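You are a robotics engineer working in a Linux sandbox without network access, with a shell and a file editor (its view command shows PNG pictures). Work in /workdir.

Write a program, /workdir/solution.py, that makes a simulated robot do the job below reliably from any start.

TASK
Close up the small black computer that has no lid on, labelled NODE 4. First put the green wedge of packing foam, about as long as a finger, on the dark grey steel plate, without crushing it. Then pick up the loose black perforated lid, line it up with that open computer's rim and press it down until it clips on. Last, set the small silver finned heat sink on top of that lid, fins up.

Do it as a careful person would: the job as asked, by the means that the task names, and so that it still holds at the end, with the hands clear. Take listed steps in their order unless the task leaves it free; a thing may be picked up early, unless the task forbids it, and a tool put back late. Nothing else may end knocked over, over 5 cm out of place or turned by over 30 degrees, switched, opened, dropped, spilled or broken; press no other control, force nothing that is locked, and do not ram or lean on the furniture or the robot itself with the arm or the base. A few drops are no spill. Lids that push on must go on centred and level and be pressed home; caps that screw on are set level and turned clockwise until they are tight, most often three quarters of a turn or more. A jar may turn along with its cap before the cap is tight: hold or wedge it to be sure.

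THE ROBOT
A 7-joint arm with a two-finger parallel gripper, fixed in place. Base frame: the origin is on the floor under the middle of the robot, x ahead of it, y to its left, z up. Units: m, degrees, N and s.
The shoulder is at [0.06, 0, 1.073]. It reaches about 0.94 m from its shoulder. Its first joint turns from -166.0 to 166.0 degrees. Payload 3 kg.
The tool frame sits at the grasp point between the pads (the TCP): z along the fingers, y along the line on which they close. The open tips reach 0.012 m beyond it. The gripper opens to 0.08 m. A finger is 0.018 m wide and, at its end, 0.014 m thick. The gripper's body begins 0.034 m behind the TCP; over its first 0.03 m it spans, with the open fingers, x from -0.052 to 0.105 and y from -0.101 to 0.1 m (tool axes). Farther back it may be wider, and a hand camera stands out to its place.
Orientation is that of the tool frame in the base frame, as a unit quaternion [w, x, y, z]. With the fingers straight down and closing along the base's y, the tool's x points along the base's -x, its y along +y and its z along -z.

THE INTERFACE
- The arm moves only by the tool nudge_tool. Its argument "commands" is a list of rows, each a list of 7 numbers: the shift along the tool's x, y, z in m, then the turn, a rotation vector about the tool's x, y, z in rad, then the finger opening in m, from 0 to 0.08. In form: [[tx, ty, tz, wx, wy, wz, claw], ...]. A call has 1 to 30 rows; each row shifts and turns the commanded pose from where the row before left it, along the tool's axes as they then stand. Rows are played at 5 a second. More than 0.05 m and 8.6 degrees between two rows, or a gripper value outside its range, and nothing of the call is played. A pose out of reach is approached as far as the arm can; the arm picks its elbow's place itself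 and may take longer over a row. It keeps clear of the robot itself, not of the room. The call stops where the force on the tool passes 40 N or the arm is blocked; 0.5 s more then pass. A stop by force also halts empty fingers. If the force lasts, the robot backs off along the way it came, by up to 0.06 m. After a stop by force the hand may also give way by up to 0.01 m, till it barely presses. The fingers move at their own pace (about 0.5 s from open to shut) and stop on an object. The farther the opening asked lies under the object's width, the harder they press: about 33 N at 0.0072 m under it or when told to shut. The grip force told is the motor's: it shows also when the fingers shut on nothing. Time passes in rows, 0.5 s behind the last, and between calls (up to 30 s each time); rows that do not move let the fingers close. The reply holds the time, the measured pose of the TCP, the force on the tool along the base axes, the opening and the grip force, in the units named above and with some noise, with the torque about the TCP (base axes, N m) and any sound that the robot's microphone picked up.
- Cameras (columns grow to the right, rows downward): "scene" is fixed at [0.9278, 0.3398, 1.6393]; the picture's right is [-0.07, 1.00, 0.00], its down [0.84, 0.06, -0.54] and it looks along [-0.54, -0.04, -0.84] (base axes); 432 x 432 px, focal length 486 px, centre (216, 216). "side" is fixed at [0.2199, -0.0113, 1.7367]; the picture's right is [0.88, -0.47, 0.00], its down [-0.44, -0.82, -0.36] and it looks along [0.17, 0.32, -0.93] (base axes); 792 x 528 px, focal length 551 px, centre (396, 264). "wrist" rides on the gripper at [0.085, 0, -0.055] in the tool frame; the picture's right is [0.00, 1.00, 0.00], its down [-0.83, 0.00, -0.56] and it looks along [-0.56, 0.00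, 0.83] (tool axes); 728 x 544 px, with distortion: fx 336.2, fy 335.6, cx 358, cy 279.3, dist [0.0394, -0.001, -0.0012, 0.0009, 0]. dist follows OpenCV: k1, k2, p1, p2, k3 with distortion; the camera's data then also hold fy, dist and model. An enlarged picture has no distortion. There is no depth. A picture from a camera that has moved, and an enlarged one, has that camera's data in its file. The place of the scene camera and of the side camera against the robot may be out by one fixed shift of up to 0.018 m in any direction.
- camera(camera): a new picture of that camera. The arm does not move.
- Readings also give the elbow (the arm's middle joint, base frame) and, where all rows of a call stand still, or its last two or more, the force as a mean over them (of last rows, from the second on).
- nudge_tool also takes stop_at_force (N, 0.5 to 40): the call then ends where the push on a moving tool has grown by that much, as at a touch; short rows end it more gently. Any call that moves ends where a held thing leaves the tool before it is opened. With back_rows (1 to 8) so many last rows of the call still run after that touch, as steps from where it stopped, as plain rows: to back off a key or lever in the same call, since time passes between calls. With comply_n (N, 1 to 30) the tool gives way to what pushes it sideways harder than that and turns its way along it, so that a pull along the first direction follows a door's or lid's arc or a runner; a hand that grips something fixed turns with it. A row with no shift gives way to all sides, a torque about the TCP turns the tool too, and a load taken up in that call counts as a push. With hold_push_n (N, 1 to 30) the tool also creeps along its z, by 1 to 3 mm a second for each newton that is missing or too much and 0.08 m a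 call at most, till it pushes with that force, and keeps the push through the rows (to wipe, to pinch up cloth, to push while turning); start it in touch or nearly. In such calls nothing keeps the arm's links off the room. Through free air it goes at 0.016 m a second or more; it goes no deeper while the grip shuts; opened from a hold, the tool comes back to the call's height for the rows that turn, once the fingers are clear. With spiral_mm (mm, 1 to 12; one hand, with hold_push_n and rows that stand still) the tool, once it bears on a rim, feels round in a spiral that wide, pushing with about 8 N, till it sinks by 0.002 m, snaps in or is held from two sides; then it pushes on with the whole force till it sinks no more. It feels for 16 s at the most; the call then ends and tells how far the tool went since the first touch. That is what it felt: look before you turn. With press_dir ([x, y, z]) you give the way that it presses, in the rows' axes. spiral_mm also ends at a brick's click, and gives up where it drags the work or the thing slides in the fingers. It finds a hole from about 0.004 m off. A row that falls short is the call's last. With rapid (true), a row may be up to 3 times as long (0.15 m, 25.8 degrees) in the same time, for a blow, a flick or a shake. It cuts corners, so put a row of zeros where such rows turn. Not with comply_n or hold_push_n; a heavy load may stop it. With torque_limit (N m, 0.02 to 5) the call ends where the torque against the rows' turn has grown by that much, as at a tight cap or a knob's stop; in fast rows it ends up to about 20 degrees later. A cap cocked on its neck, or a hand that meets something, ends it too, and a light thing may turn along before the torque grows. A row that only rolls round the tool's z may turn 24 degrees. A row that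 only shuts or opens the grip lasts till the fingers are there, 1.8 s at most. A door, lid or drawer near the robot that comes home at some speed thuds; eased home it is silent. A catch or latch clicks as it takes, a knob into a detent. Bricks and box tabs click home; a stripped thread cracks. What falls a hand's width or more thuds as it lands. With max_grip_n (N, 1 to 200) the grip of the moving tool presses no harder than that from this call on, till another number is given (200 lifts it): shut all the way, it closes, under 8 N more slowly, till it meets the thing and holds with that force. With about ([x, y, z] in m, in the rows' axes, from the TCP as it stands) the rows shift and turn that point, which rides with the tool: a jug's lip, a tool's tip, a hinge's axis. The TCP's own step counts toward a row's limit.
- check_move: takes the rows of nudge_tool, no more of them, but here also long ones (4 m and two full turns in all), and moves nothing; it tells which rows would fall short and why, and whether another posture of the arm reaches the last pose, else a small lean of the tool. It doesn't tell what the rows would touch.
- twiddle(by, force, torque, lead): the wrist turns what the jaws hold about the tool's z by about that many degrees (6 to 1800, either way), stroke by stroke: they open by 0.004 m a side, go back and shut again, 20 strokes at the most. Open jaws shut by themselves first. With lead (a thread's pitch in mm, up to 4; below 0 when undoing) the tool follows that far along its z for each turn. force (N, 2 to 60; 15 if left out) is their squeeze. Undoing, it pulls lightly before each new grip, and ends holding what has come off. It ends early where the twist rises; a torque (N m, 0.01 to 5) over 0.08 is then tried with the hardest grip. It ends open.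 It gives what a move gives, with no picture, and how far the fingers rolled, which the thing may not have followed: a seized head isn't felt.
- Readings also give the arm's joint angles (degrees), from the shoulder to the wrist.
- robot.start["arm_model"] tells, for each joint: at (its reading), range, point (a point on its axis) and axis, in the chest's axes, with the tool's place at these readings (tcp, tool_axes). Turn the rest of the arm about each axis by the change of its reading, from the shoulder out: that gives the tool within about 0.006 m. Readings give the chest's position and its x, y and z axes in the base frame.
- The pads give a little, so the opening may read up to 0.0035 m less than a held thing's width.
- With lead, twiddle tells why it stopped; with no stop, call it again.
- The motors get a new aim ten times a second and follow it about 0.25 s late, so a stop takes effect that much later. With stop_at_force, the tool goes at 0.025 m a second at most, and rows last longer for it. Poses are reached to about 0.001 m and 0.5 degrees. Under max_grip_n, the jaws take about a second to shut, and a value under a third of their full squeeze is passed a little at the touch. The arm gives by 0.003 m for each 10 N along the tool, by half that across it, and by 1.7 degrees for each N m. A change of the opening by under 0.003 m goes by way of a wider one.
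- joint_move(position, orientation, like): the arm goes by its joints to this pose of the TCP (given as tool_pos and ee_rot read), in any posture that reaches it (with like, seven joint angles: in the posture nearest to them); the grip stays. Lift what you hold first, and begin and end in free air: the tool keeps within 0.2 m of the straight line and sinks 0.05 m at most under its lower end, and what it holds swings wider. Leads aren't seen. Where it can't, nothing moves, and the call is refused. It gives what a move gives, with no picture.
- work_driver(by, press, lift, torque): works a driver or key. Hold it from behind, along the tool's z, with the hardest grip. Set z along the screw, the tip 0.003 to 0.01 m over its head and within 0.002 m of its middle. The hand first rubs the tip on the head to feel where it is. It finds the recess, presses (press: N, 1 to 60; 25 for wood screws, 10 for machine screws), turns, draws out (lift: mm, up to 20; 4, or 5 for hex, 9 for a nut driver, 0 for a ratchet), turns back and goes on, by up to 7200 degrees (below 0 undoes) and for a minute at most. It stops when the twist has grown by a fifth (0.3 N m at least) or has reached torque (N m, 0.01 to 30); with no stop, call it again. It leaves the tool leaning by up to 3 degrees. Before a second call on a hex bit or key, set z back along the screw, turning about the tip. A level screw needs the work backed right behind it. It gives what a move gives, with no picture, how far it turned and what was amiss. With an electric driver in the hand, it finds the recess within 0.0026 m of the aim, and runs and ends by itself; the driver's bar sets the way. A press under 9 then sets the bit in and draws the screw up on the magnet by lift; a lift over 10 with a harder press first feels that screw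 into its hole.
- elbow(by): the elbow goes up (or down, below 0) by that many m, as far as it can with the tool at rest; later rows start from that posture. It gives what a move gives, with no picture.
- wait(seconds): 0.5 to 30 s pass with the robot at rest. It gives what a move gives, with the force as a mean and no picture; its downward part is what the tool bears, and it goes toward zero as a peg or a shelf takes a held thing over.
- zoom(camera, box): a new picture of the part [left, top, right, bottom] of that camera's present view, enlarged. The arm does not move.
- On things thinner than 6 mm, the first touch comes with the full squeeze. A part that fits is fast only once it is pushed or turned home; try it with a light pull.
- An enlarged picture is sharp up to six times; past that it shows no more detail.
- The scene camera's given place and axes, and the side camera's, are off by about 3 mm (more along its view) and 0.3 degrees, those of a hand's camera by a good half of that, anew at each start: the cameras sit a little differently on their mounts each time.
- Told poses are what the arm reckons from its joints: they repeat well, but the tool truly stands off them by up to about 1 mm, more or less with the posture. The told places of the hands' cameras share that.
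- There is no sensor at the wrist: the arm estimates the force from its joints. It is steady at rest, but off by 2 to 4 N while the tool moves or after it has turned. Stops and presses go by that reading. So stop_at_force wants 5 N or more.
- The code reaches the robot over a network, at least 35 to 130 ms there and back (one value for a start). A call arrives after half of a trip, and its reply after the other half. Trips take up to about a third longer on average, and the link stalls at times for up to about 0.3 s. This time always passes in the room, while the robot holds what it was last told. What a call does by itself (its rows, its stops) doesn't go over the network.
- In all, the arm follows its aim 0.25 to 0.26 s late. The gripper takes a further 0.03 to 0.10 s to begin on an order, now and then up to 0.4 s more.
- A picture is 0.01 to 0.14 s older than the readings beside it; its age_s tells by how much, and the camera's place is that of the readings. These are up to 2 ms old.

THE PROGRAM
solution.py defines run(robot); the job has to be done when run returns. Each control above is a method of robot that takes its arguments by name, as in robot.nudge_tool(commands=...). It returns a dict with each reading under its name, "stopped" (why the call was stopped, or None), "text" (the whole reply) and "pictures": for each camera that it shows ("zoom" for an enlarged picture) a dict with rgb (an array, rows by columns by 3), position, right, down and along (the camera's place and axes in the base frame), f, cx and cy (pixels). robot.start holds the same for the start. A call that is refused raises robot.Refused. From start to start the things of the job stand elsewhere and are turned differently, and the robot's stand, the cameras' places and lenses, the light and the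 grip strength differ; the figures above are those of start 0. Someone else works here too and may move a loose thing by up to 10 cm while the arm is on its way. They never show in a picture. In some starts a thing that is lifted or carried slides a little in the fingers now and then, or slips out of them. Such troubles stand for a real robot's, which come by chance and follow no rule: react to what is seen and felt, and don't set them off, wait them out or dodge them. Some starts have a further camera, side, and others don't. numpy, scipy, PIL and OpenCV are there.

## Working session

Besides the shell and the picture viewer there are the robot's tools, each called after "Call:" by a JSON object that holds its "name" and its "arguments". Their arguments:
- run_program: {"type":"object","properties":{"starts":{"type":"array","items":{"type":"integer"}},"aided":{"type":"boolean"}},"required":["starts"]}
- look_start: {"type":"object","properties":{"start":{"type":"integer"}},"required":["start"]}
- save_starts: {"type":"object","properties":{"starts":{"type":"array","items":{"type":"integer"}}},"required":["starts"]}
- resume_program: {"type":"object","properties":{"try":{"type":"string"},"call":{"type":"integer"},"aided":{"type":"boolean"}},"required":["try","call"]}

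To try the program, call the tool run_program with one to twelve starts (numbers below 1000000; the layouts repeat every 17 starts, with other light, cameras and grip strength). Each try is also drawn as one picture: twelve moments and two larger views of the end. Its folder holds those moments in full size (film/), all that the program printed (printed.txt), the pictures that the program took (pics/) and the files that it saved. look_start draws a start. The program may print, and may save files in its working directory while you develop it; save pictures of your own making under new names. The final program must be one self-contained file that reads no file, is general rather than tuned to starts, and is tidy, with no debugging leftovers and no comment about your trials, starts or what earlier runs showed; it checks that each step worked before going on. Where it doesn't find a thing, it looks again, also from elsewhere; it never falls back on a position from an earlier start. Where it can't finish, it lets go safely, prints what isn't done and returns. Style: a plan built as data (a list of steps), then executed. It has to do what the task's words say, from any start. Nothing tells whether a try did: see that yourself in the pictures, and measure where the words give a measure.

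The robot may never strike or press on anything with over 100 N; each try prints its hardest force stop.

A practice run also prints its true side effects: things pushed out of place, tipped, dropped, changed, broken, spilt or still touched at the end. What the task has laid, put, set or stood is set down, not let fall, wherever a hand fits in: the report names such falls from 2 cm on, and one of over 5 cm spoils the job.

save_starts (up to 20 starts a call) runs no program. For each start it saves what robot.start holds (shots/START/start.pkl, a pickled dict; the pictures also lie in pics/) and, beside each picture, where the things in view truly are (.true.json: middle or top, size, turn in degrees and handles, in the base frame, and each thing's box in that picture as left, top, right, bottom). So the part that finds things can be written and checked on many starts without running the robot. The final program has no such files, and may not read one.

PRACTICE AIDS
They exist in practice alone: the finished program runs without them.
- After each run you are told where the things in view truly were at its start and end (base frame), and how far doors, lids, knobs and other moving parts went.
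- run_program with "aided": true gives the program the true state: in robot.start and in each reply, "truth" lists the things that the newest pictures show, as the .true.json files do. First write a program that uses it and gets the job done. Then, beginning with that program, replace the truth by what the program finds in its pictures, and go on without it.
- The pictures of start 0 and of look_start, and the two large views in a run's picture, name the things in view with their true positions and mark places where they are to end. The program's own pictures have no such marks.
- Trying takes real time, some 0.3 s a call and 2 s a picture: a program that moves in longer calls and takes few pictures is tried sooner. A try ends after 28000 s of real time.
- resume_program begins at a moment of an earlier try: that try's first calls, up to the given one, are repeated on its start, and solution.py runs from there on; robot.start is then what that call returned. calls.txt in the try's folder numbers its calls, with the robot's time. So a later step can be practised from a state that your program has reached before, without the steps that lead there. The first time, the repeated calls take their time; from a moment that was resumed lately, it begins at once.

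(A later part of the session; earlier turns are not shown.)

```bash
cd /workdir && cat src/a_see.py
```

```text
"""Close up the open computer: foam wedge onto the steel plate, lid clipped on, heat sink on top.

The fixed cameras tell roughly where things are, the wrist camera measures each thing just before
the hand goes to it, and touch and sound confirm the rest. PLAN, at the end, lists the steps.
Units are metres, degrees and newtons; places are in the base frame unless a name says otherwise.
"""
from collections import namedtuple

import cv2
import numpy as np
from scipy.optimize import least_squares
from scipy.spatial.transform import Rotation, Slerp

UP = np.array([0.0, 0.0, 1.0])


# ---------------------------------------------------------------------------------- geometry

def turn(vector):
    """Rotation matrix (or a stack of them) for a rotation vector in degrees."""
    return Rotation.from_rotvec(np.radians(vector)).as_matrix()


def unit(vector):
    return vector / (np.linalg.norm(vector, axis=-1, keepdims=True) + 1e-12)


def ramp(value, low, high):
    """0 at low, 1 at high, linear in between."""
    return np.clip((value - low) / (high - low), 0.0, 1.0)


def apart(a, b):
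    """Horizontal distance."""
    return np.linalg.norm((a - b)[..., :2], axis=-1)


def at_height(point, z):
    return np.array([point[0], point[1], z])


class Pose(namedtuple("Pose", "p R")):
    """The middle p and the axes (the columns of R) of a thing or of the tool."""

    def place(self, local):
        return self.p + np.asarray(local) @ self.R.T

    def carry(self, local_pose):
        return Pose(self.place(local_pose.p), self.R @ local_pose.R)

    def inverse(self):
        return Pose(-self.p @ self.R, self.R.T)

    @property
    def yaw(self):
        return np.degrees(np.arctan2(self.R[1, 0], self.R[0, 0]))

    @property
    def tilt(self):
        return np.degrees(np.arccos(min(1.0, abs(self.R[2, 2]))))


class Prism:
    """A convex upright prism with rounded corners: points along its edges, each with the normals
    of the two faces that meet there, and points inside it."""

    def __init__(self, corners, height, radius=0.0):
        corners = np.c_[corners, np.zeros(len(corners))]
        sides = np.roll(corners, -1, axis=0) - corners
        lengths, normals = np.linalg.norm(sides, axis=1), np.cross(unit(sides), UP)
        edges = []
        for i, (corner, length, normal) in enumerate(zip(corners, lengths, normals)):
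            gap = (radius + 0.001) / length
            for cap in (UP, -UP):
                edges += [(corner + s * sides[i] + cap * height / 2, normal, cap, 0.0)
                          for s in np.linspace(gap, 1 - gap, 3 * round(32 * length / lengths.sum()))]
            axis = corner - radius * (normal + normals[i - 1])
            edges += [(axis + s * height * UP, normal, normals[i - 1], radius)
                      for s in np.linspace(-0.4, 0.4, 3 * round(20 * height / lengths.sum()))]
        self.edges = [np.array(column) for column in zip(*edges)]
        ring = np.linspace(corners, corners + sides, 3, endpoint=False).reshape(-1, 3)
        self.core = np.r_[0.65 * ring, 0.3 * corners]
        self.vertices = np.r_[corners + UP * height / 2, corners - UP * height / 2]
        self.length, self.width, self.height = np.ptp(self.vertices, axis=0)

    @classmethod
    def box(cls, length, width, height, radius=0.0):
        signs = np.array([(1, 1), (-1, 1), (-1, -1), (1, -1)])
        return cls(signs * (length / 2, width / 2), height, radius)

    def outline(self, eyes, every=1):
        """For eyes (n, 3) in the prism's frame: edge points, the direction that leads out of the
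        silhouette at each, and whether each lies on the silhouette."""
        points, one, other, radii = (column[every // 2::every] for column in self.edges)
        to_one, to_other = (eyes @ face.T - (points * face).sum(1) for face in (one, other))
        outward = unit(np.abs(to_other)[..., None] * one + np.abs(to_one)[..., None] * other)
        return points + radii[:, None] * outward, outward, (to_one > 0) != (to_other > 0)


# ---------------------------------------------------------------------------------- pictures

class View:
    """A picture with its camera. Colours are NaN where the picture shows nothing of use."""

    def __init__(self, picture, shift=0.0):
        self.eye = np.array(picture["position"], float) + shift
        self.axes = np.array([picture[key] for key in ("right", "down", "along")], float)
        self.focal = np.array([picture["f"], picture.get("fy", picture["f"])], float)
        self.centre = np.array([picture["cx"], picture["cy"]], float) - 0.5
        self.dist = picture.get("dist")
        self.rgb = cv2.GaussianBlur(np.asarray(picture["rgb"], np.float32), (0, 0), 0.7)

    @property
    def pose(self):
        return Pose(self.eye, Rotation.from_matrix(self.axes.T).as_matrix())

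    def aim(self, z, through=None):
        """Where the camera's axis, or its line of sight through a point, is at the height z."""
        sight = self.axes[2] if through is None else through - self.eye
        return self.eye + sight * (z - self.eye[2]) / sight[..., 2:]

    def balance(self, cast):
        self.rgb[..., 1] = (self.rgb[..., 1] + 8) * np.exp(-cast) - 8
        return self

    def pixels(self, points):
        x, y, depth = np.moveaxis((points - self.eye) @ self.axes.T, -1, 0)
        depth = np.maximum(depth, 0.3 * np.hypot(x, y) + 1e-6)
        x, y = x / depth, y / depth
        if self.dist is not None:
            k1, k2, p1, p2, k3 = map(float, self.dist)
            r2 = x * x + y * y
            gain = 1 + r2 * (k1 + r2 * (k2 + r2 * k3)) + 2 * (p1 * y + p2 * x)
            x, y = x * gain + p2 * r2, y * gain + p1 * r2
        return np.stack([x, y], -1) * self.focal + self.centre

    def read(self, pixels):
        return cv2.remap(self.rgb, pixels.astype(np.float32), None, cv2.INTER_LINEAR,
                         borderMode=cv2.BORDER_CONSTANT, borderValue=(np.nan,) * 3)

    def colours(self, points):
        """Logarithmic colours at a 2-D array of places."""
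        return np.log(self.read(self.pixels(points)) + 8)

    def hide(self, points):
        mask = np.zeros(self.rgb.shape[:2], np.uint8)
        cv2.fillConvexPoly(mask, cv2.convexHull(np.round(self.pixels(points)).astype(np.int32)), 1)
        self.rgb[mask > 0] = np.nan

    def grain(self, point):
        """The size of a pixel at that place."""
        return np.linalg.norm(point - self.eye) / self.focal[0]

    def edges(self, points, outward, reach):
        """The strongest dark-to-bright edge within reach (pixels) of each point: where it is,
        its normal in the picture, and whether it is distinct."""
        pixels = self.pixels(points)
        ahead = self.pixels(points + 0.001 * outward) - pixels
        along = self.pixels(points + 0.001 * np.cross(outward, unit(points - self.eye))) - pixels
        normals = unit(along[:, ::-1] * (1, -1))
        normals *= np.sign((normals * ahead).sum(-1, keepdims=True))
        steps = np.arange(-reach - 1, reach + 1.25, 0.5)
        profile = self.read(pixels[:, None] + steps[:, None] * normals[:, None]) @ LUMINANCE
        dark, bright = np.maximum(profile[:, :-4], 0), np.maximum(profile[:, 4:], 0)
        contrast = np.nan_to_num((bright - dark) / (bright + dark + 20))
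        rise = np.nan_to_num(bright ** GAMMA - dark ** GAMMA)
        steps = steps[2:-2]
        offset = steps[contrast.argmax(1)]
        for _ in range(2):
            weight = np.maximum(rise, 0) ** 2 * ramp(np.abs(steps - offset[:, None]), 2.5, 2.0)
            offset = (weight * steps).sum(1) / (weight.sum(1) + 1e-9)
        distinct = (contrast.max(1) > 0.08) & np.isfinite(profile).all(1)
        return pixels + offset[:, None] * normals, normals, distinct


def grid(centre, radius, step):
    """A level square of places around centre."""
    ticks = np.arange(-radius, radius + step / 2, step)
    x, y = np.meshgrid(ticks, ticks)
    return centre + np.stack([x, y, np.zeros_like(x)], -1)


def local_mean(values, width):
    """Mean over a window so many cells wide, leaving out NaN."""
    known = np.isfinite(values).astype(np.float32)
    total, share = (cv2.GaussianBlur(a, (0, 0), width / 3.5) for a in (np.nan_to_num(values), known))
    return np.where(known > 0, total / (share + 1e-6), np.nan)


def peaks(places, values, spacing, count):
    """The places of the highest values, at least spacing apart."""
    values, found = np.nan_to_num(values, nan=-np.inf), []
    while len(found) < count and np.isfinite(values.max()):
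        found.append(places[np.unravel_index(values.argmax(), values.shape)])
        values[apart(places, found[-1]) < spacing] = -np.inf
    return found


LUMINANCE = np.float32([0.5, 0.4, 0.1])
GAMMA = 2.2                        # turns pixel values into light, in which blur is even
MAT_GREEN = 0.07                   # the mat's greenness in a view without a colour cast


def darkness(colours):
    return -colours @ LUMINANCE


def greenness(colours):
    return colours @ np.float32([-0.65, 1.0, -0.35])


def greyness(colours):
    """High for grey, low for the warm brown of the bench."""
    return colours[..., 1] - colours[..., 0]


def coolness(colours):
    """High for bare metal, low for the bench."""
    return colours[..., 2] - colours[..., 0]


# ---------------------------------------------------------------------------------- the things

def dark_edge(inside, outside):
    return np.tanh(np.maximum(darkness(inside) - darkness(outside) - 0.1, 0) / 0.5) * ramp(darkness(inside), -4.7, -4.1)


def steel_edge(inside, outside):
    darker = darkness(inside) - darkness(outside)
    return (ramp(greyness(inside) - greyness(outside), 0.015, 0.08) * ramp(darker, -0.45, -0.2)
            * ramp(greenness(inside), 0.06, 0.03))


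def steel_colour(colours):
    bench = np.nanmedian(colours, axis=(0, 1))
    return steel_edge(colours, bench) * ramp(darkness(colours) - darkness(bench), 1.3, 1.0)


def foam_colour(colours):
    """In a view that is balanced on the mat: greener than the mat, less so than a circuit board."""
    excess = greenness(colours) - MAT_GREEN
    return ramp(excess, 0.015, 0.04) * ramp(excess, 0.18, 0.13) * ramp(colours[..., 1], 3.4, 3.8)


def foam_edge(inside, outside):
    return foam_colour(inside) * (1 - foam_colour(outside))


def silver_edge(inside, outside):
    """Bare metal mirrors the room, so any change of colour may be its edge."""
    step = inside - outside
    return ramp(np.abs(coolness(step)) + np.abs(greenness(step)) + np.abs(darkness(step)) / 8, 0.05, 0.25)


def plain_core(core, rim):
    return ramp(np.abs(darkness(core) - darkness(rim)), 0.7, 0.35)


def open_core(core, rim):
    """An open computer shows some green board or green foam, where a closed one is black."""
    return ramp(masked_mean(ramp(greenness(core), 0.0, 0.04), True), 0.1, 0.4)[:, None]


def silver_core(core, rim):
    return ramp(coolness(core) - coolness(rim), -0.25, -0.1)


def foam_core(core, rim):
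    return foam_colour(core)


# cue: the colour measure in which it stands out; edge, core: how well colours suit it (0 to 1);
# blur: how many pixels its outline is smeared; enough: the likeness from which it counts as seen.
Thing = namedtuple("Thing", "name shape cue edge core blur enough")

PLATE = Thing("steel plate", Prism.box(0.250, 0.110, 0.005),
              steel_colour, steel_edge, plain_core, 3.5, 0.6)
LID = Thing("lid", Prism.box(0.094, 0.067, 0.00255, 0.0032),
            darkness, dark_edge, plain_core, 1.5, 0.6)
CASE = Thing("open computer", Prism.box(0.094, 0.067, 0.0235, 0.0032),
             darkness, dark_edge, open_core, 1.5, 0.4)
WEDGE = Thing("foam wedge",
              Prism([(-0.0223, -0.0118), (0.008, -0.0123), (0.040, -0.0108), (0.0275, -0.0008),
                     (0.0122, 0.0112), (-0.023, 0.0122)], 0.018, 0.001),
              foam_colour, foam_edge, foam_core, 2.0, 0.55)
SINK = Thing("heat sink", Prism.box(0.028, 0.028, 0.011),
             coolness, silver_edge, silver_core, 2.0, 0.57)
FIN_PITCH = 0.0038


def masked_mean(values, mask):
    mask = mask & np.isfinite(values)
    return np.where(mask, values, 0).sum(1) / np.maximum(mask.sum(1), 1)


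def likeness(view, thing, middles, axes, band):
    """How well the view bears out each pose of the thing, from 0 to 1. Colours are compared a
    band inside and outside of the silhouette; what is out of sight counts as doubtful."""
    def colours(local):
        return view.colours(middles[:, None] + local @ axes.transpose(0, 2, 1))

    eyes = np.einsum("ni,nij->nj", view.eye - middles, axes)
    points, outward, on_outline = thing.shape.outline(eyes, every=3)
    band = max(band, thing.blur * view.grain(middles[0]))
    inside, outside = colours(points - band * outward), colours(points + band * outward)
    edge = masked_mean(np.nan_to_num(thing.edge(inside, outside), nan=0.4), on_outline)
    rim = masked_mean(inside, on_outline[..., None])[:, None]
    return edge * masked_mean(thing.core(colours(thing.shape.core), rim), True)


def search(views, thing, seeds, shift, rise, yaw=180.0, tilt=0.0, count=300):
    """The best (likeness, pose) near the seed poses, by a random search that narrows. The other
    arguments tell how far off the seeds may be; height changes along the line of sight."""
    random = np.random.default_rng(0)
    seed_middles, seed_axes = np.array([s.p for s in seeds]), np.array([s.R for s in seeds])
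    sight = views[-1].eye - seed_middles
    doubt = np.array([shift, shift, rise, tilt, tilt, yaw])
    per_length = np.array([sight[0, 2], 120.0, 120.0, 80.0]) / thing.shape.length
    origins = np.arange(4 * count) % len(seeds)
    offsets = random.normal(size=(len(origins), 6)) * doubt
    offsets[:len(seeds)] = 0
    for spread in np.geomspace(0.7 * shift, 0.5 * views[-1].grain(seed_middles[0]), 10):
        middles = (seed_middles[origins] + offsets[:, :3] * (1, 1, 0)
                   + offsets[:, 2:3] * (sight / sight[:, 2:])[origins])
        axes = turn(offsets[:, 3:] * (1, 1, 0)) @ turn(offsets[:, 3:] * UP) @ seed_axes[origins]
        band = np.clip(spread, 0.0012, thing.shape.width / 5)
        scores = np.mean([likeness(view, thing, middles, axes, band) for view in views], axis=0)
        order = np.argsort(0.004 * ((offsets / (doubt + 1e-9))[:, :5] ** 2).sum(1) - scores)
        kept = np.resize(order[:count // 12], count)
        noise = random.normal(size=(count, 6)) * np.minimum(doubt, spread * np.r_[1, 1, per_length])
        noise[:count // 12] = 0
        origins, offsets = origins[kept], offsets[kept] + 0.6 * noise
    return scores[order[0]], Pose(middles[order[0]], axes[order[0]])


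def spot(view, thing, z, allowed, rise, count=10):
    """Candidates (likeness, pose) for a thing that lies about level, at about the height z and
    in an allowed place, the best first."""
    shape = thing.shape
    step = shape.width / 8
    places = grid(z * UP, 1.0, step)
    colours = view.colours(places)
    colours[~allowed(places)] = np.nan
    if np.isnan(colours).all():
        return []
    cue = thing.cue(colours)
    stands_out = local_mean(cue, shape.width / step) - local_mean(cue, 1.6 * shape.length / step)
    found = [search([view], thing, [Pose(place, np.eye(3))], shape.length / 7, rise, count=150)
             for place in peaks(places, stands_out, shape.length * 0.7, count)]
    return sorted((entry for entry in found if allowed(entry[1].p)), key=lambda entry: -entry[0])


def fit_edges(views, model, doubt, reaches):
    """Least-squares fit of a model to dark-to-bright edges. model(view, offsets) gives points and
    their directions to the bright side; doubt is how large each offset is likely to be. Returns
    the offsets and the share of the visible points that have an edge on them."""
    offsets, doubt = np.zeros(len(doubt)), np.array(doubt, float)

    def misses(trial):
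        return np.concatenate([
            ((view.pixels(model(view, trial)[0][used]) - pixels[used]) * normals[used]).sum(1)
            for view, pixels, normals, used in found])

    for reach in reaches:
        found, visible = [], 0
        for view in views:
            points, outward, wanted = model(view, offsets)
            pixels, normals, distinct = view.edges(points, outward, reach)
            found.append((view, pixels, normals, wanted & distinct))
            visible += (wanted & np.isfinite(view.colours(points[None])[0, :, 0])).sum()
        offsets = least_squares(lambda trial: np.r_[soften(misses(trial), reach / 6), trial / doubt],
                                offsets, x_scale=doubt, max_nfev=20).x
    return offsets, (np.abs(misses(offsets)) < 1.8).sum() / max(visible, 12)


def soften(misses, scale):
    """Residuals whose squares give the Cauchy loss, so that stray edges count little."""
    return np.sign(misses) * scale * np.sqrt(np.log1p((misses / scale) ** 2))


def refine(views, shape, pose, doubt, reaches=(8, 4, 3)):
    """(share, pose) of a black thing fitted to its outline. doubt tells how far it may be shifted
    along and turned about its own axes."""
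    def moved(offsets):
        return pose.carry(Pose(offsets[:3], turn(offsets[3:])))

    def model(view, offsets):
        trial = moved(offsets)
        points, outward, on_outline = shape.outline(trial.inverse().place(view.eye)[None])
        return trial.place(points[0]), outward[0] @ trial.R.T, on_outline[0]

    offsets, share = fit_edges(views, model, doubt, reaches)
    return share, moved(offsets)


def find_fins(view, centre, radius):
    """(likeness, pose) of the square of even stripes that upright fins make, for a heat sink whose
    middle is as high as centre."""
    step = FIN_PITCH / 4.2
    window = (round(SINK.shape.width / step) | 1,) * 2
    lift = 0.35 * SINK.shape.height * UP
    places = grid(centre + lift, radius + SINK.shape.width, step)
    shade = darkness(view.colours(places))
    detail = np.clip(np.nan_to_num(shade - local_mean(shade, 7)), -0.12, 0.12)
    energy = cv2.blur(detail * detail, window) + 0.045 ** 2
    within = apart(places, centre) <= radius
    ticks = 2j * np.pi * np.arange(len(places)) * step / FIN_PITCH

    def strongest(angle):
        across = turn(angle * UP)[:, 1]
        wave = detail * np.outer(*np.exp(across[[1, 0], None] * ticks).astype(np.complex64))
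        power = cv2.blur(wave.real, window) ** 2 + cv2.blur(wave.imag, window) ** 2
        evenness = np.sqrt(2 * power / energy)
        cell = np.unravel_index((cv2.blur(evenness, (7, 7)) * within).argmax(), evenness.shape)
        return evenness[cell], angle, cell

    _, angle, _ = max(map(strongest, range(0, 180, 5)))
    evenness, angle, cell = max(map(strongest, range(angle - 3, angle + 4)))
    return evenness, Pose(places[cell] - lift, turn(angle * UP))


def spot_sink(view, centre, radius):
    """(likeness, pose) of the heat sink around centre, judged by its stripes and its outline."""
    squares = spot(view, SINK, centre[2], lambda places: apart(places, centre) < radius, 0.0, 3)
    found = []
    for _, seed in [find_fins(view, centre, radius)] + squares[:2]:
        evenness, fins = find_fins(view, seed.p, 0.005)
        outline, square = search([view], SINK, [fins], 0.003, 0.0, yaw=0.0, count=60)
        found.append((0.7 * evenness + 0.3 * outline, Pose((fins.p + 2 * square.p) / 3, fins.R)))
    return max(found, key=lambda entry: entry[0])


def surface_height(views, centre, heights):
    """The height at which two views agree best about the pattern around centre, and how well."""
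    def agreement(z):
        places = grid(at_height(centre, z), 0.15, 0.0015)
        shades = [darkness(view.colours(places)) for view in views]
        a, b = (np.clip(np.nan_to_num(shade - local_mean(shade, 12)), -0.1, 0.1) for shade in shades)
        return (a * b).sum() / np.sqrt((a * a).sum() * (b * b).sum() + 1e-9)

    z = max(heights, key=agreement)
    z = max(z + np.linspace(-0.006, 0.006, 25), key=agreement)
    return z, agreement(z)


def green_cast(view, case):
    """How much too green the view shows the mat round the open computer."""
    places = grid(case.p - UP * CASE.shape.height / 2, 0.09, 0.003)
    green = local_mean(greenness(view.colours(places)), 3)[np.abs(apart(places, case.p) - 0.072) < 0.012]
    return np.nanpercentile(green, 75) - MAT_GREEN if np.isfinite(green).any() else 0.0


class Mat:
    """The raised green mat that the computers stand on, as far as one view shows it."""

    def __init__(self, view, case):
        places = grid(case.p - UP * CASE.shape.height / 2, 0.7, 0.004)
        colours = view.colours(places)
        green = local_mean(greenness(colours), 3)
        beside = np.abs(apart(places, case.p) - 0.07) < 0.012
        threshold = 0.65 * (MAT_GREEN + green_cast(view, case)) + 0.35 * np.nanpercentile(green, 30)
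        mask = cv2.morphologyEx(np.uint8(green > threshold), cv2.MORPH_OPEN, np.ones((3, 3)))
        _, labels = cv2.connectedComponents(cv2.dilate(mask | beside, np.ones((7, 7))))
        ours = (labels == labels[beside][0]) & (mask > 0)
        points = np.r_[places[ours], case.place(CASE.shape.vertices)]
        self.outline = cv2.convexHull(np.float32(points[:, :2]))[:, 0]

    def shift(self, view, seen, true):
        self.outline = self.outline + (true - view.aim(true[2], seen))[:2]

    def gap(self, points):
        """How far the points are outside of the mat; below 0 over it."""
        sides = unit(np.roll(self.outline, -1, axis=0) - self.outline)
        normals = sides[:, ::-1] * (1, -1)
        return (points[..., :2] @ normals.T - (self.outline * normals).sum(1)).max(-1)
```

```bash
cd /workdir && cat src/b_act.py | sed -n 1,420p
```

```text
# ---------------------------------------------------------------------------------- the arm

class Setback(Exception):
    """Something did not go as meant; the step has to start over."""


FINGERTIP = 0.012                  # how far the tips reach beyond the TCP
FINGER = (0.018, 0.014)            # a fingertip's width and thickness
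PALM = 0.034                       # how far the gripper's body lies behind the TCP
PALM_OUTLINE = np.array([(x, y, -PALM) for x in (-0.03, 0.03) for y in (-0.1, -0.05, 0.05, 0.1)]
                        + [(0.105, y, -PALM) for y in (-0.025, 0.025)])
WIDE_OPEN = 0.08
WRIST_BEHIND, WRIST_INWARD, WRIST_REACH = 0.207, 0.088, 0.714
TWIST_RANGE = (-110.0, 200.0)      # the hand's yaw against the direction from the shoulder
# Edges of a finger's dark pad in the tool frame (mm, y counted from the pad's face): two ends and
# the direction to the brighter side. They show where the wrist camera really sits.
PAD_EDGES = np.array([[(8.03, 1.17, 9.75), (7.58, 7.3, 10.29), (1, 0, 1)],
                      [(8.97, 9.42, 5.06), (9.21, 9.37, -6.99), (0, 1, 0)],
                      [(5.7, 8.06, -6.28), (-6.59, 7.97, -6.39), (0, 1, 0)],
                      [(-8.76, 2.22, -5.72), (-8.43, 8.29, -6.07), (-1, 0, -1)],
                      [(-8.81, 0.21, -7.77), (-8.43, -0.03, -0.85), (0, -1, 0)]]) / 1000


def fingers_down(yaw):
    """Tool axes with the fingers straight down and the wrist camera looking toward yaw."""
    return turn(yaw * UP) @ np.diag([-1.0, 1.0, -1.0])


def raised(pose, height):
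    return Pose(pose.p + height * UP, pose.R)


class Arm:
    """Moves, grips and pictures in terms of poses."""

    def __init__(self, robot):
        self.robot = robot
        start = robot.start
        self.shoulder = (np.array(start["chest position"])
                         + np.array(start["arm_model"]["point"][0]) @ np.array(start["chest axes"]))
        self.opening = WIDE_OPEN
        self.holding = None
        self.heard = ""
        self._note(start)
        wrist = start["pictures"].get("wrist") or robot.camera(camera="wrist")["pictures"]["wrist"]
        self.tool_from_lens = View(wrist).pose.inverse().carry(self.pose)
        self.lens_shift, self.cast = np.zeros(3), 0.0

    def _note(self, reply):
        w, x, y, z = reply["ee_rot"]
        self.pose = Pose(np.array(reply["tool_pos"]), Rotation.from_quat([x, y, z, w]).as_matrix())
        self.width, self.joints = reply["width"], reply["joint angles"]
        self.heard += str(reply.get("heard") or "")
        stopped = reply.get("stopped")
        if self.holding and ("left the tool" in (stopped or "") or self.width < 0.004):
            thing, self.holding = self.holding, None
            raise Setback(f"the {thing.name} slipped out of the fingers")
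        return stopped

    # ---- looking

    def look(self):
        """A view from the wrist, with the fingers blanked out."""
        view = self._wrist_view().balance(self.cast)
        for side in (1, -1):
            view.hide(self.pose.place([
                (flank * x, side * (self.width / 2 + y), z) for flank in (1, -1)
                for x, y, z in ((0.0105, -0.001, 0.0135), (0.0105, 0.015, 0.0135),
                                (0.012, -0.001, -0.036), (0.012, 0.03, -0.036))]))
        return view

    def _wrist_view(self):
        view = View(self.robot.camera(camera="wrist")["pictures"]["wrist"])
        self.pose = view.pose.carry(self.tool_from_lens)
        view.eye = view.eye + self.pose.R @ self.lens_shift
        return view

    def find_lens(self):
        """Correct the wrist camera's place by where it sees the finger pads."""
        view = self._wrist_view()
        edges = np.concatenate([(PAD_EDGES + np.outer((1, 1, 0), (0, self.width / 2, 0))) * (1, side, 1)
                                for side in (1, -1)])
        points = np.linspace(edges[:, 0], edges[:, 1], 8, axis=1).reshape(-1, 3)
        bright = unit(np.repeat(edges[:, 2], 8, axis=0)) @ self.pose.R.T
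        shift, share = fit_edges([view], lambda _, s: (self.pose.place(points - s), bright, True),
                                 (0.003,) * 3, (16, 10, 6, 3))
        if share > 0.7:
            self.lens_shift = self.lens_shift + shift
        return share > 0.7

    # ---- poses

    def bearing(self, point):
        return np.degrees(np.arctan2(*(point - self.shoulder)[1::-1]))

    def around(self, bearing, radius, z):
        return at_height(self.shoulder + radius * turn(bearing * UP)[:, 0], z)

    def twist(self, pose):
        low = np.mean(TWIST_RANGE) - 180
        return (pose.yaw + 180 - self.bearing(pose.p) - low) % 360 + low

    def can_reach(self, places):
        return (np.abs(apart(places, self.shoulder) - 0.55) < 0.35) & (places[..., 0] > -0.15)

    def hand(self, point, yaw):
        """The fingers-down pose at point, leaning outward no more than the reach demands."""
        outward = unit((point - self.shoulder) * (1, 1, 0))
        for lean in np.arange(0.0, 24.0, 0.5):
            swing = turn(lean * np.cross(outward, UP))
            wrist = point + swing @ (WRIST_BEHIND * UP - WRIST_INWARD * outward)
            if np.linalg.norm(wrist - self.shoulder) <= WRIST_REACH:
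                break
        return Pose(point, swing @ fingers_down(yaw))

    def strain(self, pose):
        """0 for a pose in the middle of the last joint's range, over 1 beyond its ends."""
        return abs(self.twist(pose) - np.mean(TWIST_RANGE)) / (np.ptp(TWIST_RANGE) / 2)

    # ---- moving

    def play(self, steps, **options):
        """Play steps (shift and turn in the tool's axes); returns why they stopped, if they did."""
        rows = [[*map(float, step), float(self.opening)] for step in steps]
        for first in range(0, len(rows), 30):
            stopped = self._note(self.robot.nudge_tool(commands=rows[first:first + 30], **options))
            if stopped:
                return stopped
        return None

    def follow(self, points, axes, pace, **options):
        """Go through closely spaced poses in rows no longer than pace."""
        turns = Rotation.from_matrix(axes[:-1].transpose(0, 2, 1) @ axes[1:]).magnitude()
        lengths = np.linalg.norm(np.diff(points, axis=0), axis=1)
        effort = np.r_[0, np.cumsum(np.maximum(lengths / pace, np.degrees(turns) / 7) + 1e-9)]
        marks = np.linspace(0, effort[-1], int(np.ceil(effort[-1])) + 1)
        poses = [Pose(np.array([np.interp(mark, effort, column) for column in points.T]), R)
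                 for mark, R in zip(marks, Slerp(effort, Rotation.from_matrix(axes))(marks).as_matrix())]
        steps = [a.inverse().carry(b) for a, b in zip(poses, poses[1:])]
        rows = [(*step.p, *Rotation.from_matrix(step.R).as_rotvec()) for step in steps]
        return self.play(rows + [np.zeros(6)], **options)

    def line(self, goal, pace=0.02, **options):
        return self.follow(np.array([self.pose.p, goal.p]), np.array([self.pose.R, goal.R]), pace, **options)

    def go(self, goal, tolerance=0.002, pace=0.02):
        """Go straight to a pose in free air and make sure that the hand is there."""
        for _ in range(3):
            if self.line(goal, pace):
                raise Setback("the hand met something on its way")
            if np.linalg.norm(self.pose.p - goal.p) < tolerance:
                return
        if np.linalg.norm(self.pose.p - goal.p) > tolerance + 0.004:
            raise Setback("the hand does not get where it has to")

    def feel_down(self, goal, pace=0.002):
        """Go slowly toward goal; True if the hand touched something on the way."""
        return bool(self.line(goal, pace, stop_at_force=6))

    def swing(self, goal, floor):
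        """Go round the base to goal, never lower than floor(places) between the two ends."""
        ends = [(self.bearing(pose.p), apart(pose.p, self.shoulder), pose.p[2], self.twist(pose),
                 *np.degrees(Rotation.from_matrix(pose.R @ fingers_down(pose.yaw + 180).T).as_rotvec()))
                for pose in (self.pose, goal)]
        path = np.linspace(*ends, 60)
        points = np.array([self.around(*row[:3]) for row in path])
        points[:, 2] = np.maximum(points[:, 2], floor(points))
        axes = np.array([turn(row[4:]) @ fingers_down(row[0] + row[3]) for row in path])
        if self.follow(np.r_[[self.pose.p], points, [goal.p]], np.r_[axes[:1], axes, axes[-1:]], 0.03):
            raise Setback("the hand met something on its way")
        if np.linalg.norm(self.pose.p - goal.p) > 0.003:
            self.go(goal)

    def unwind(self, z):
        """Work close to the base swings the elbow aside; bring it back over the hand."""
        bearing = self.bearing(self.pose.p)
        if abs(self.joints[0] - bearing) < 35:
            return
        self.line(Pose(at_height(self.pose.p, z), self.pose.R), 0.04)
        point = self.around(bearing, max(0.42, apart(self.pose.p, self.shoulder)), z)
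        x, y, z, w = Rotation.from_matrix(self.pose.R).as_quat().tolist()
        like = [float(bearing), 20, 0, 110, 0, 50, -float(self.twist(self.pose))]
        self._note(self.robot.joint_move(position=point.tolist(), orientation=[w, x, y, z], like=like))

    def push(self, force, rows=6, **options):
        """Stand still and push along the fingers with that force."""
        self.play([np.zeros(6)] * rows, hold_push_n=force, **options)

    def grip(self, opening, force):
        self.opening = opening
        self.play([np.zeros(6)], max_grip_n=force)

    def release(self, opening):
        self.holding, self.opening = None, min(opening, WIDE_OPEN)
        self.play([np.zeros(6)])


# ---------------------------------------------------------------------------------- the job

LID_DEPTH = 0.0045                 # what the clipped lid adds to the computer's height
FOAM_SQUEEZE = 0.004               # how far the fingers may dent the foam
FOAM_GRIP, LID_GRIP, SINK_GRIP, CLIP_FORCE = 3, 40, 20, 24
# How far a thing may be off, along and about its own axes, when its outline is fitted.
LOOSE = (0.005, 0.005, 0.005, 5, 5, 3)
LEVEL = (0.005, 0.005, 0.005, 0.01, 0.01, 3)
STANDING = (0.004, 0.004, 0.0003, 0.01, 0.01, 1)
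PINCHED = (0.005, 0.0003, 0.003, 0.5, 8, 0.5)


class Job:
    """What is known of the bench in this run, and the actions of the plan."""

    def __init__(self, robot):
        self.robot, self.arm = robot, Arm(robot)
        self.cameras = [name for name in ("scene", "side") if name in robot.start["pictures"]]
        self.middle = None         # of the work, where the scene camera points
        self.bench = None          # height of its top
        self.mat = None
        self.case = None           # the open computer, its x axis pointing away from its free end
        self.last_seen = {}        # poses by the things' names
        self.in_hand = None        # pose of the held thing in the tool frame

    # ---- heights and room

    @property
    def rim(self):
        return self.case.p[2] + CASE.shape.height / 2

    @property
    def mat_top(self):
        return self.case.p[2] - CASE.shape.height / 2

    def over_case(self, places, margin=0.0):
        local = np.abs(self.case.inverse().place(places))
        return (local[..., 0] < CASE.shape.length / 2 + margin) & (local[..., 1] < CASE.shape.width / 2 + margin)

    def ground(self, places):
        """The height of the bench, the mat or the open computer's rim under these places."""
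        return np.where(self.over_case(places, 0.002), self.rim,
                        np.where(self.mat.gap(places) < 0.002, self.mat_top, self.bench))

    def fingertips(self, hand, opening):
        """The corners of both fingertips."""
        return hand.place([(x * FINGER[0] / 2, side * (opening / 2 + y), FINGERTIP)
                           for x in (1, -1) for side in (1, -1) for y in (0, FINGER[1])])

    def crowding(self, hand, opening):
        """How many points of the hand would be in the mat or in what stands on it."""
        tips, palm = self.fingertips(hand, opening), hand.place(PALM_OUTLINE)
        return ((tips[:, 2] < self.ground(tips) - 0.006).sum()
                + ((self.mat.gap(palm) < -0.015) & (palm[:, 2] < self.rim + 2 * LID_DEPTH)).sum())

    def best_hand(self, point, yaws, opening):
        """Of the hands at point with these yaws, the one with the most room and the least strain."""
        def cost(hand):
            strain = self.arm.strain(hand)
            return 100 * (strain > 1) + self.crowding(hand, opening) + strain / 2
        return min((self.arm.hand(point, yaw) for yaw in yaws), key=cost)

    def porch(self):
        """The place on the open bench from which the computer is nearest."""
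        ways = [self.case.p + np.outer(np.arange(0, 0.5, 0.005), side * self.case.R[:, 1]) for side in (1, -1)]
        way = min(ways, key=lambda places: apart(places[30], self.middle))
        return at_height(way[np.argmax(self.mat.gap(way) > 0.09)], self.bench)

    def travel(self, goal, clearance=0.04):
        """Take the hand to goal, it and its load so far above the bench or the things on the mat."""
        def floor(places):
            if self.case is None:
                return self.bench + 0.13
            near_mat = ramp(self.mat.gap(places), 0.13, 0.08)
            return self.bench + (self.rim - self.bench) * near_mat + FINGERTIP + clearance
        if not self.arm.holding and apart(goal.p, self.arm.pose.p) > 0.12:
            self.arm.unwind(self.bench + 0.2)
        self.arm.swing(goal, floor)

    def back_off(self, height):
        self.arm.line(raised(self.arm.pose, height))

    # ---- finding things

    def levels(self):
        """The heights on which a loose thing may have come to lie."""
        return self.bench, self.mat_top, self.rim + LID_DEPTH / 2

    def sightings(self, thing, camera):
        """Rough poses of a thing in a new picture of a camera, the likeliest first."""
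        view = self.arm.look() if camera == "wrist" else View(self.robot.camera(camera=camera)["pictures"][camera])
        if thing is SINK:
            found = self.sink_sightings(view, camera)
        elif thing is CASE:
            found = spot(view, CASE, self.bench + 0.035, self.arm.can_reach, 0.0)
        else:
            found = spot(view, thing, self.bench + thing.shape.height / 2, self.on_bench, 0.0)
        return [(view, pose) for score, pose in found[:2] if score > thing.enough]

    def on_bench(self, places):
        return self.arm.can_reach(places) & (self.mat.gap(places) > 0)

    def sink_sightings(self, view, camera):
        """Fins show only in enlarged pictures: go through the bench patch by patch, beginning
        where something small differs from its surroundings."""
        places = grid(UP * (self.bench + SINK.shape.height / 2), 1.0, 0.005)
        colours = np.where(self.on_bench(places)[..., None], view.colours(places), np.nan)
        tone = coolness(colours) + np.abs(darkness(colours) - local_mean(darkness(colours), 20)) / 3
        odd = local_mean(tone, 5) - local_mean(tone, 20)
        found = []
        for place in peaks(places, odd / (local_mean(np.abs(odd), 30) + 0.005), 0.1, 24):
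            patch = view
            if camera != "wrist":
                half = min(0.12 / view.grain(place), 100)
                middle = np.clip(view.pixels(place), half, np.array(view.rgb.shape[1::-1]) - half - 1)
                box = [int(edge) for edge in (*(middle - half), *(middle + half))]
                patch = View(self.robot.zoom(camera=camera, box=box)["pictures"]["zoom"])
            found.append(spot_sink(patch, place, 0.11))
            if found[-1][0] > SINK.enough + 0.1:
                break
        return sorted(found, key=lambda entry: -entry[0])

    def leads(self, thing):
        """Where to look for a thing: where it was last seen, then wherever a camera shows
        something like it, with the arm in one place after another."""
        if thing.name in self.last_seen:
            yield None, self.last_seen[thing.name]
        bearing = self.arm.bearing(self.middle)
        for aside, radius in ((None, None), (45, 0.45), (-45, 0.45), (0, 0.4), (25, 0.68), (-25, 0.68)):
            if aside is not None:
                point = self.arm.around(bearing + aside, radius, self.bench + 0.2)
                self.travel(self.arm.hand(point, bearing + aside))
            for camera in self.cameras + ["wrist"]:
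                yield from self.sightings(thing, camera)

    def find(self, thing, measure):
        """Bring the hand over a thing and return its pose as measure(view, guess) gives it."""
        tried = []
        for _, guess in self.leads(thing):
            if sum(apart(guess.p, place) < 0.04 for place in tried) > 1:
                continue
            tried.append(guess.p)
            near_mat = self.mat.gap(guess.p) < 0.1
            point = at_height(guess.p, self.rim + 0.085 if near_mat else self.bench + 0.11)
            for aside in (0, 90):
                self.travel(self.best_hand(point, guess.yaw + aside + np.array([0, 180]), WIDE_OPEN))
                pose = measure(self.arm.look(), guess)
                if pose:
                    self.last_seen[thing.name] = pose
                    return pose
        raise Setback(f"the {thing.name} is nowhere to be seen")

    def close_in(self, thing, measure, grasp):
        """Hover just over a thing, following it if it has been moved. Returns its pose and the
        hand that grasp(pose) gives for it."""
        self.arm.opening = WIDE_OPEN
        pose = self.find(thing, measure)
        for _ in range(5):
            hand = grasp(pose)
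            top = max(pose.place(thing.shape.vertices)[:, 2].max(),
                      self.ground(self.fingertips(hand, WIDE_OPEN)).max(),
                      self.rim - PALM if self.mat.gap(pose.p) < 0.11 else self.bench)
            self.travel(Pose(at_height(hand.p, top + FINGERTIP + 0.018), hand.R), clearance=0.02)
            before, pose = pose, measure(self.arm.look(), pose)
            if pose is None:
                pose = self.find(thing, measure)
                continue
            self.last_seen[thing.name] = pose
            if apart(pose.p, before.p) < 0.008 and grasp(pose).R[:, 0] @ hand.R[:, 0] > 0.98:
                hand = grasp(pose)
                self.arm.go(Pose(at_height(hand.p, self.arm.pose.p[2]), hand.R), 0.001)
                return pose, hand
        raise Setback(f"the {thing.name} does not stay where it was seen")

    def measure_plate(self, view, guess):
        self.hide_load(view)
        seed = Pose(at_height(guess.p, self.bench + PLATE.shape.height / 2), guess.R)
        score, pose = search([view], PLATE, [seed], 0.04, 0.0, yaw=12)
        return pose if score > PLATE.enough else None

    def measure_wedge(self, view, guess):
        seeds = []
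        for level in self.levels():
            places = grid(at_height(guess.p, level + 0.007), 0.15, 0.004)
            foam = local_mean(foam_colour(view.colours(places)), 6) > 0.6
            seeds += list(places[foam & (self.ground(places) > level - 0.03)])
        if not seeds:
            return None
        score, pose = max((search([view], WEDGE, [Pose(seed, turn((roll, 0, 0))) for seed in seeds],
                                  0.005, 0.004, tilt=8, count=400) for roll in (0, 90, 180, 270)),
                          key=lambda entry: entry[0])
        return pose if score > WEDGE.enough else None

    def measure_lid(self, view, guess):
        def nearby(places):
            return (apart(places, guess.p) < 0.15) & (self.mat.gap(places) > -0.02)
        seeds = [pose for _, pose in spot(view, LID, self.bench + 0.005, nearby, 0.01, 2)]
        if not seeds:
            return None
        score, pose = search([view], LID, seeds, 0.008, 0.012, yaw=12, tilt=14, count=500)
        share, pose = refine([view], LID.shape, pose, LOOSE, (14, 8, 4, 3))
        return pose if min(score, share) > LID.enough else None

    def measure_sink(self, view, guess):
        levels = self.levels() if self.mat.gap(guess.p) < 0.1 else [self.bench]
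        score, pose = max((spot_sink(view, at_height(guess.p, level + SINK.shape.height / 2), 0.13)
                           for level in levels), key=lambda entry: entry[0])
        return pose if score > SINK.enough else None

    def hide_load(self, view):
        if self.arm.holding:
            vertices = self.arm.holding.shape.vertices
            view.hide(self.arm.pose.carry(self.in_hand).place(vertices + 0.001 * np.sign(vertices)))

    def take(self, thing, pose):
        """Note that the closed fingers hold the thing that lay at pose."""
        self.arm.holding, self.in_hand = thing, self.arm.pose.inverse().carry(pose)

    # ---- getting one's bearings

    def measure_bench(self):
```

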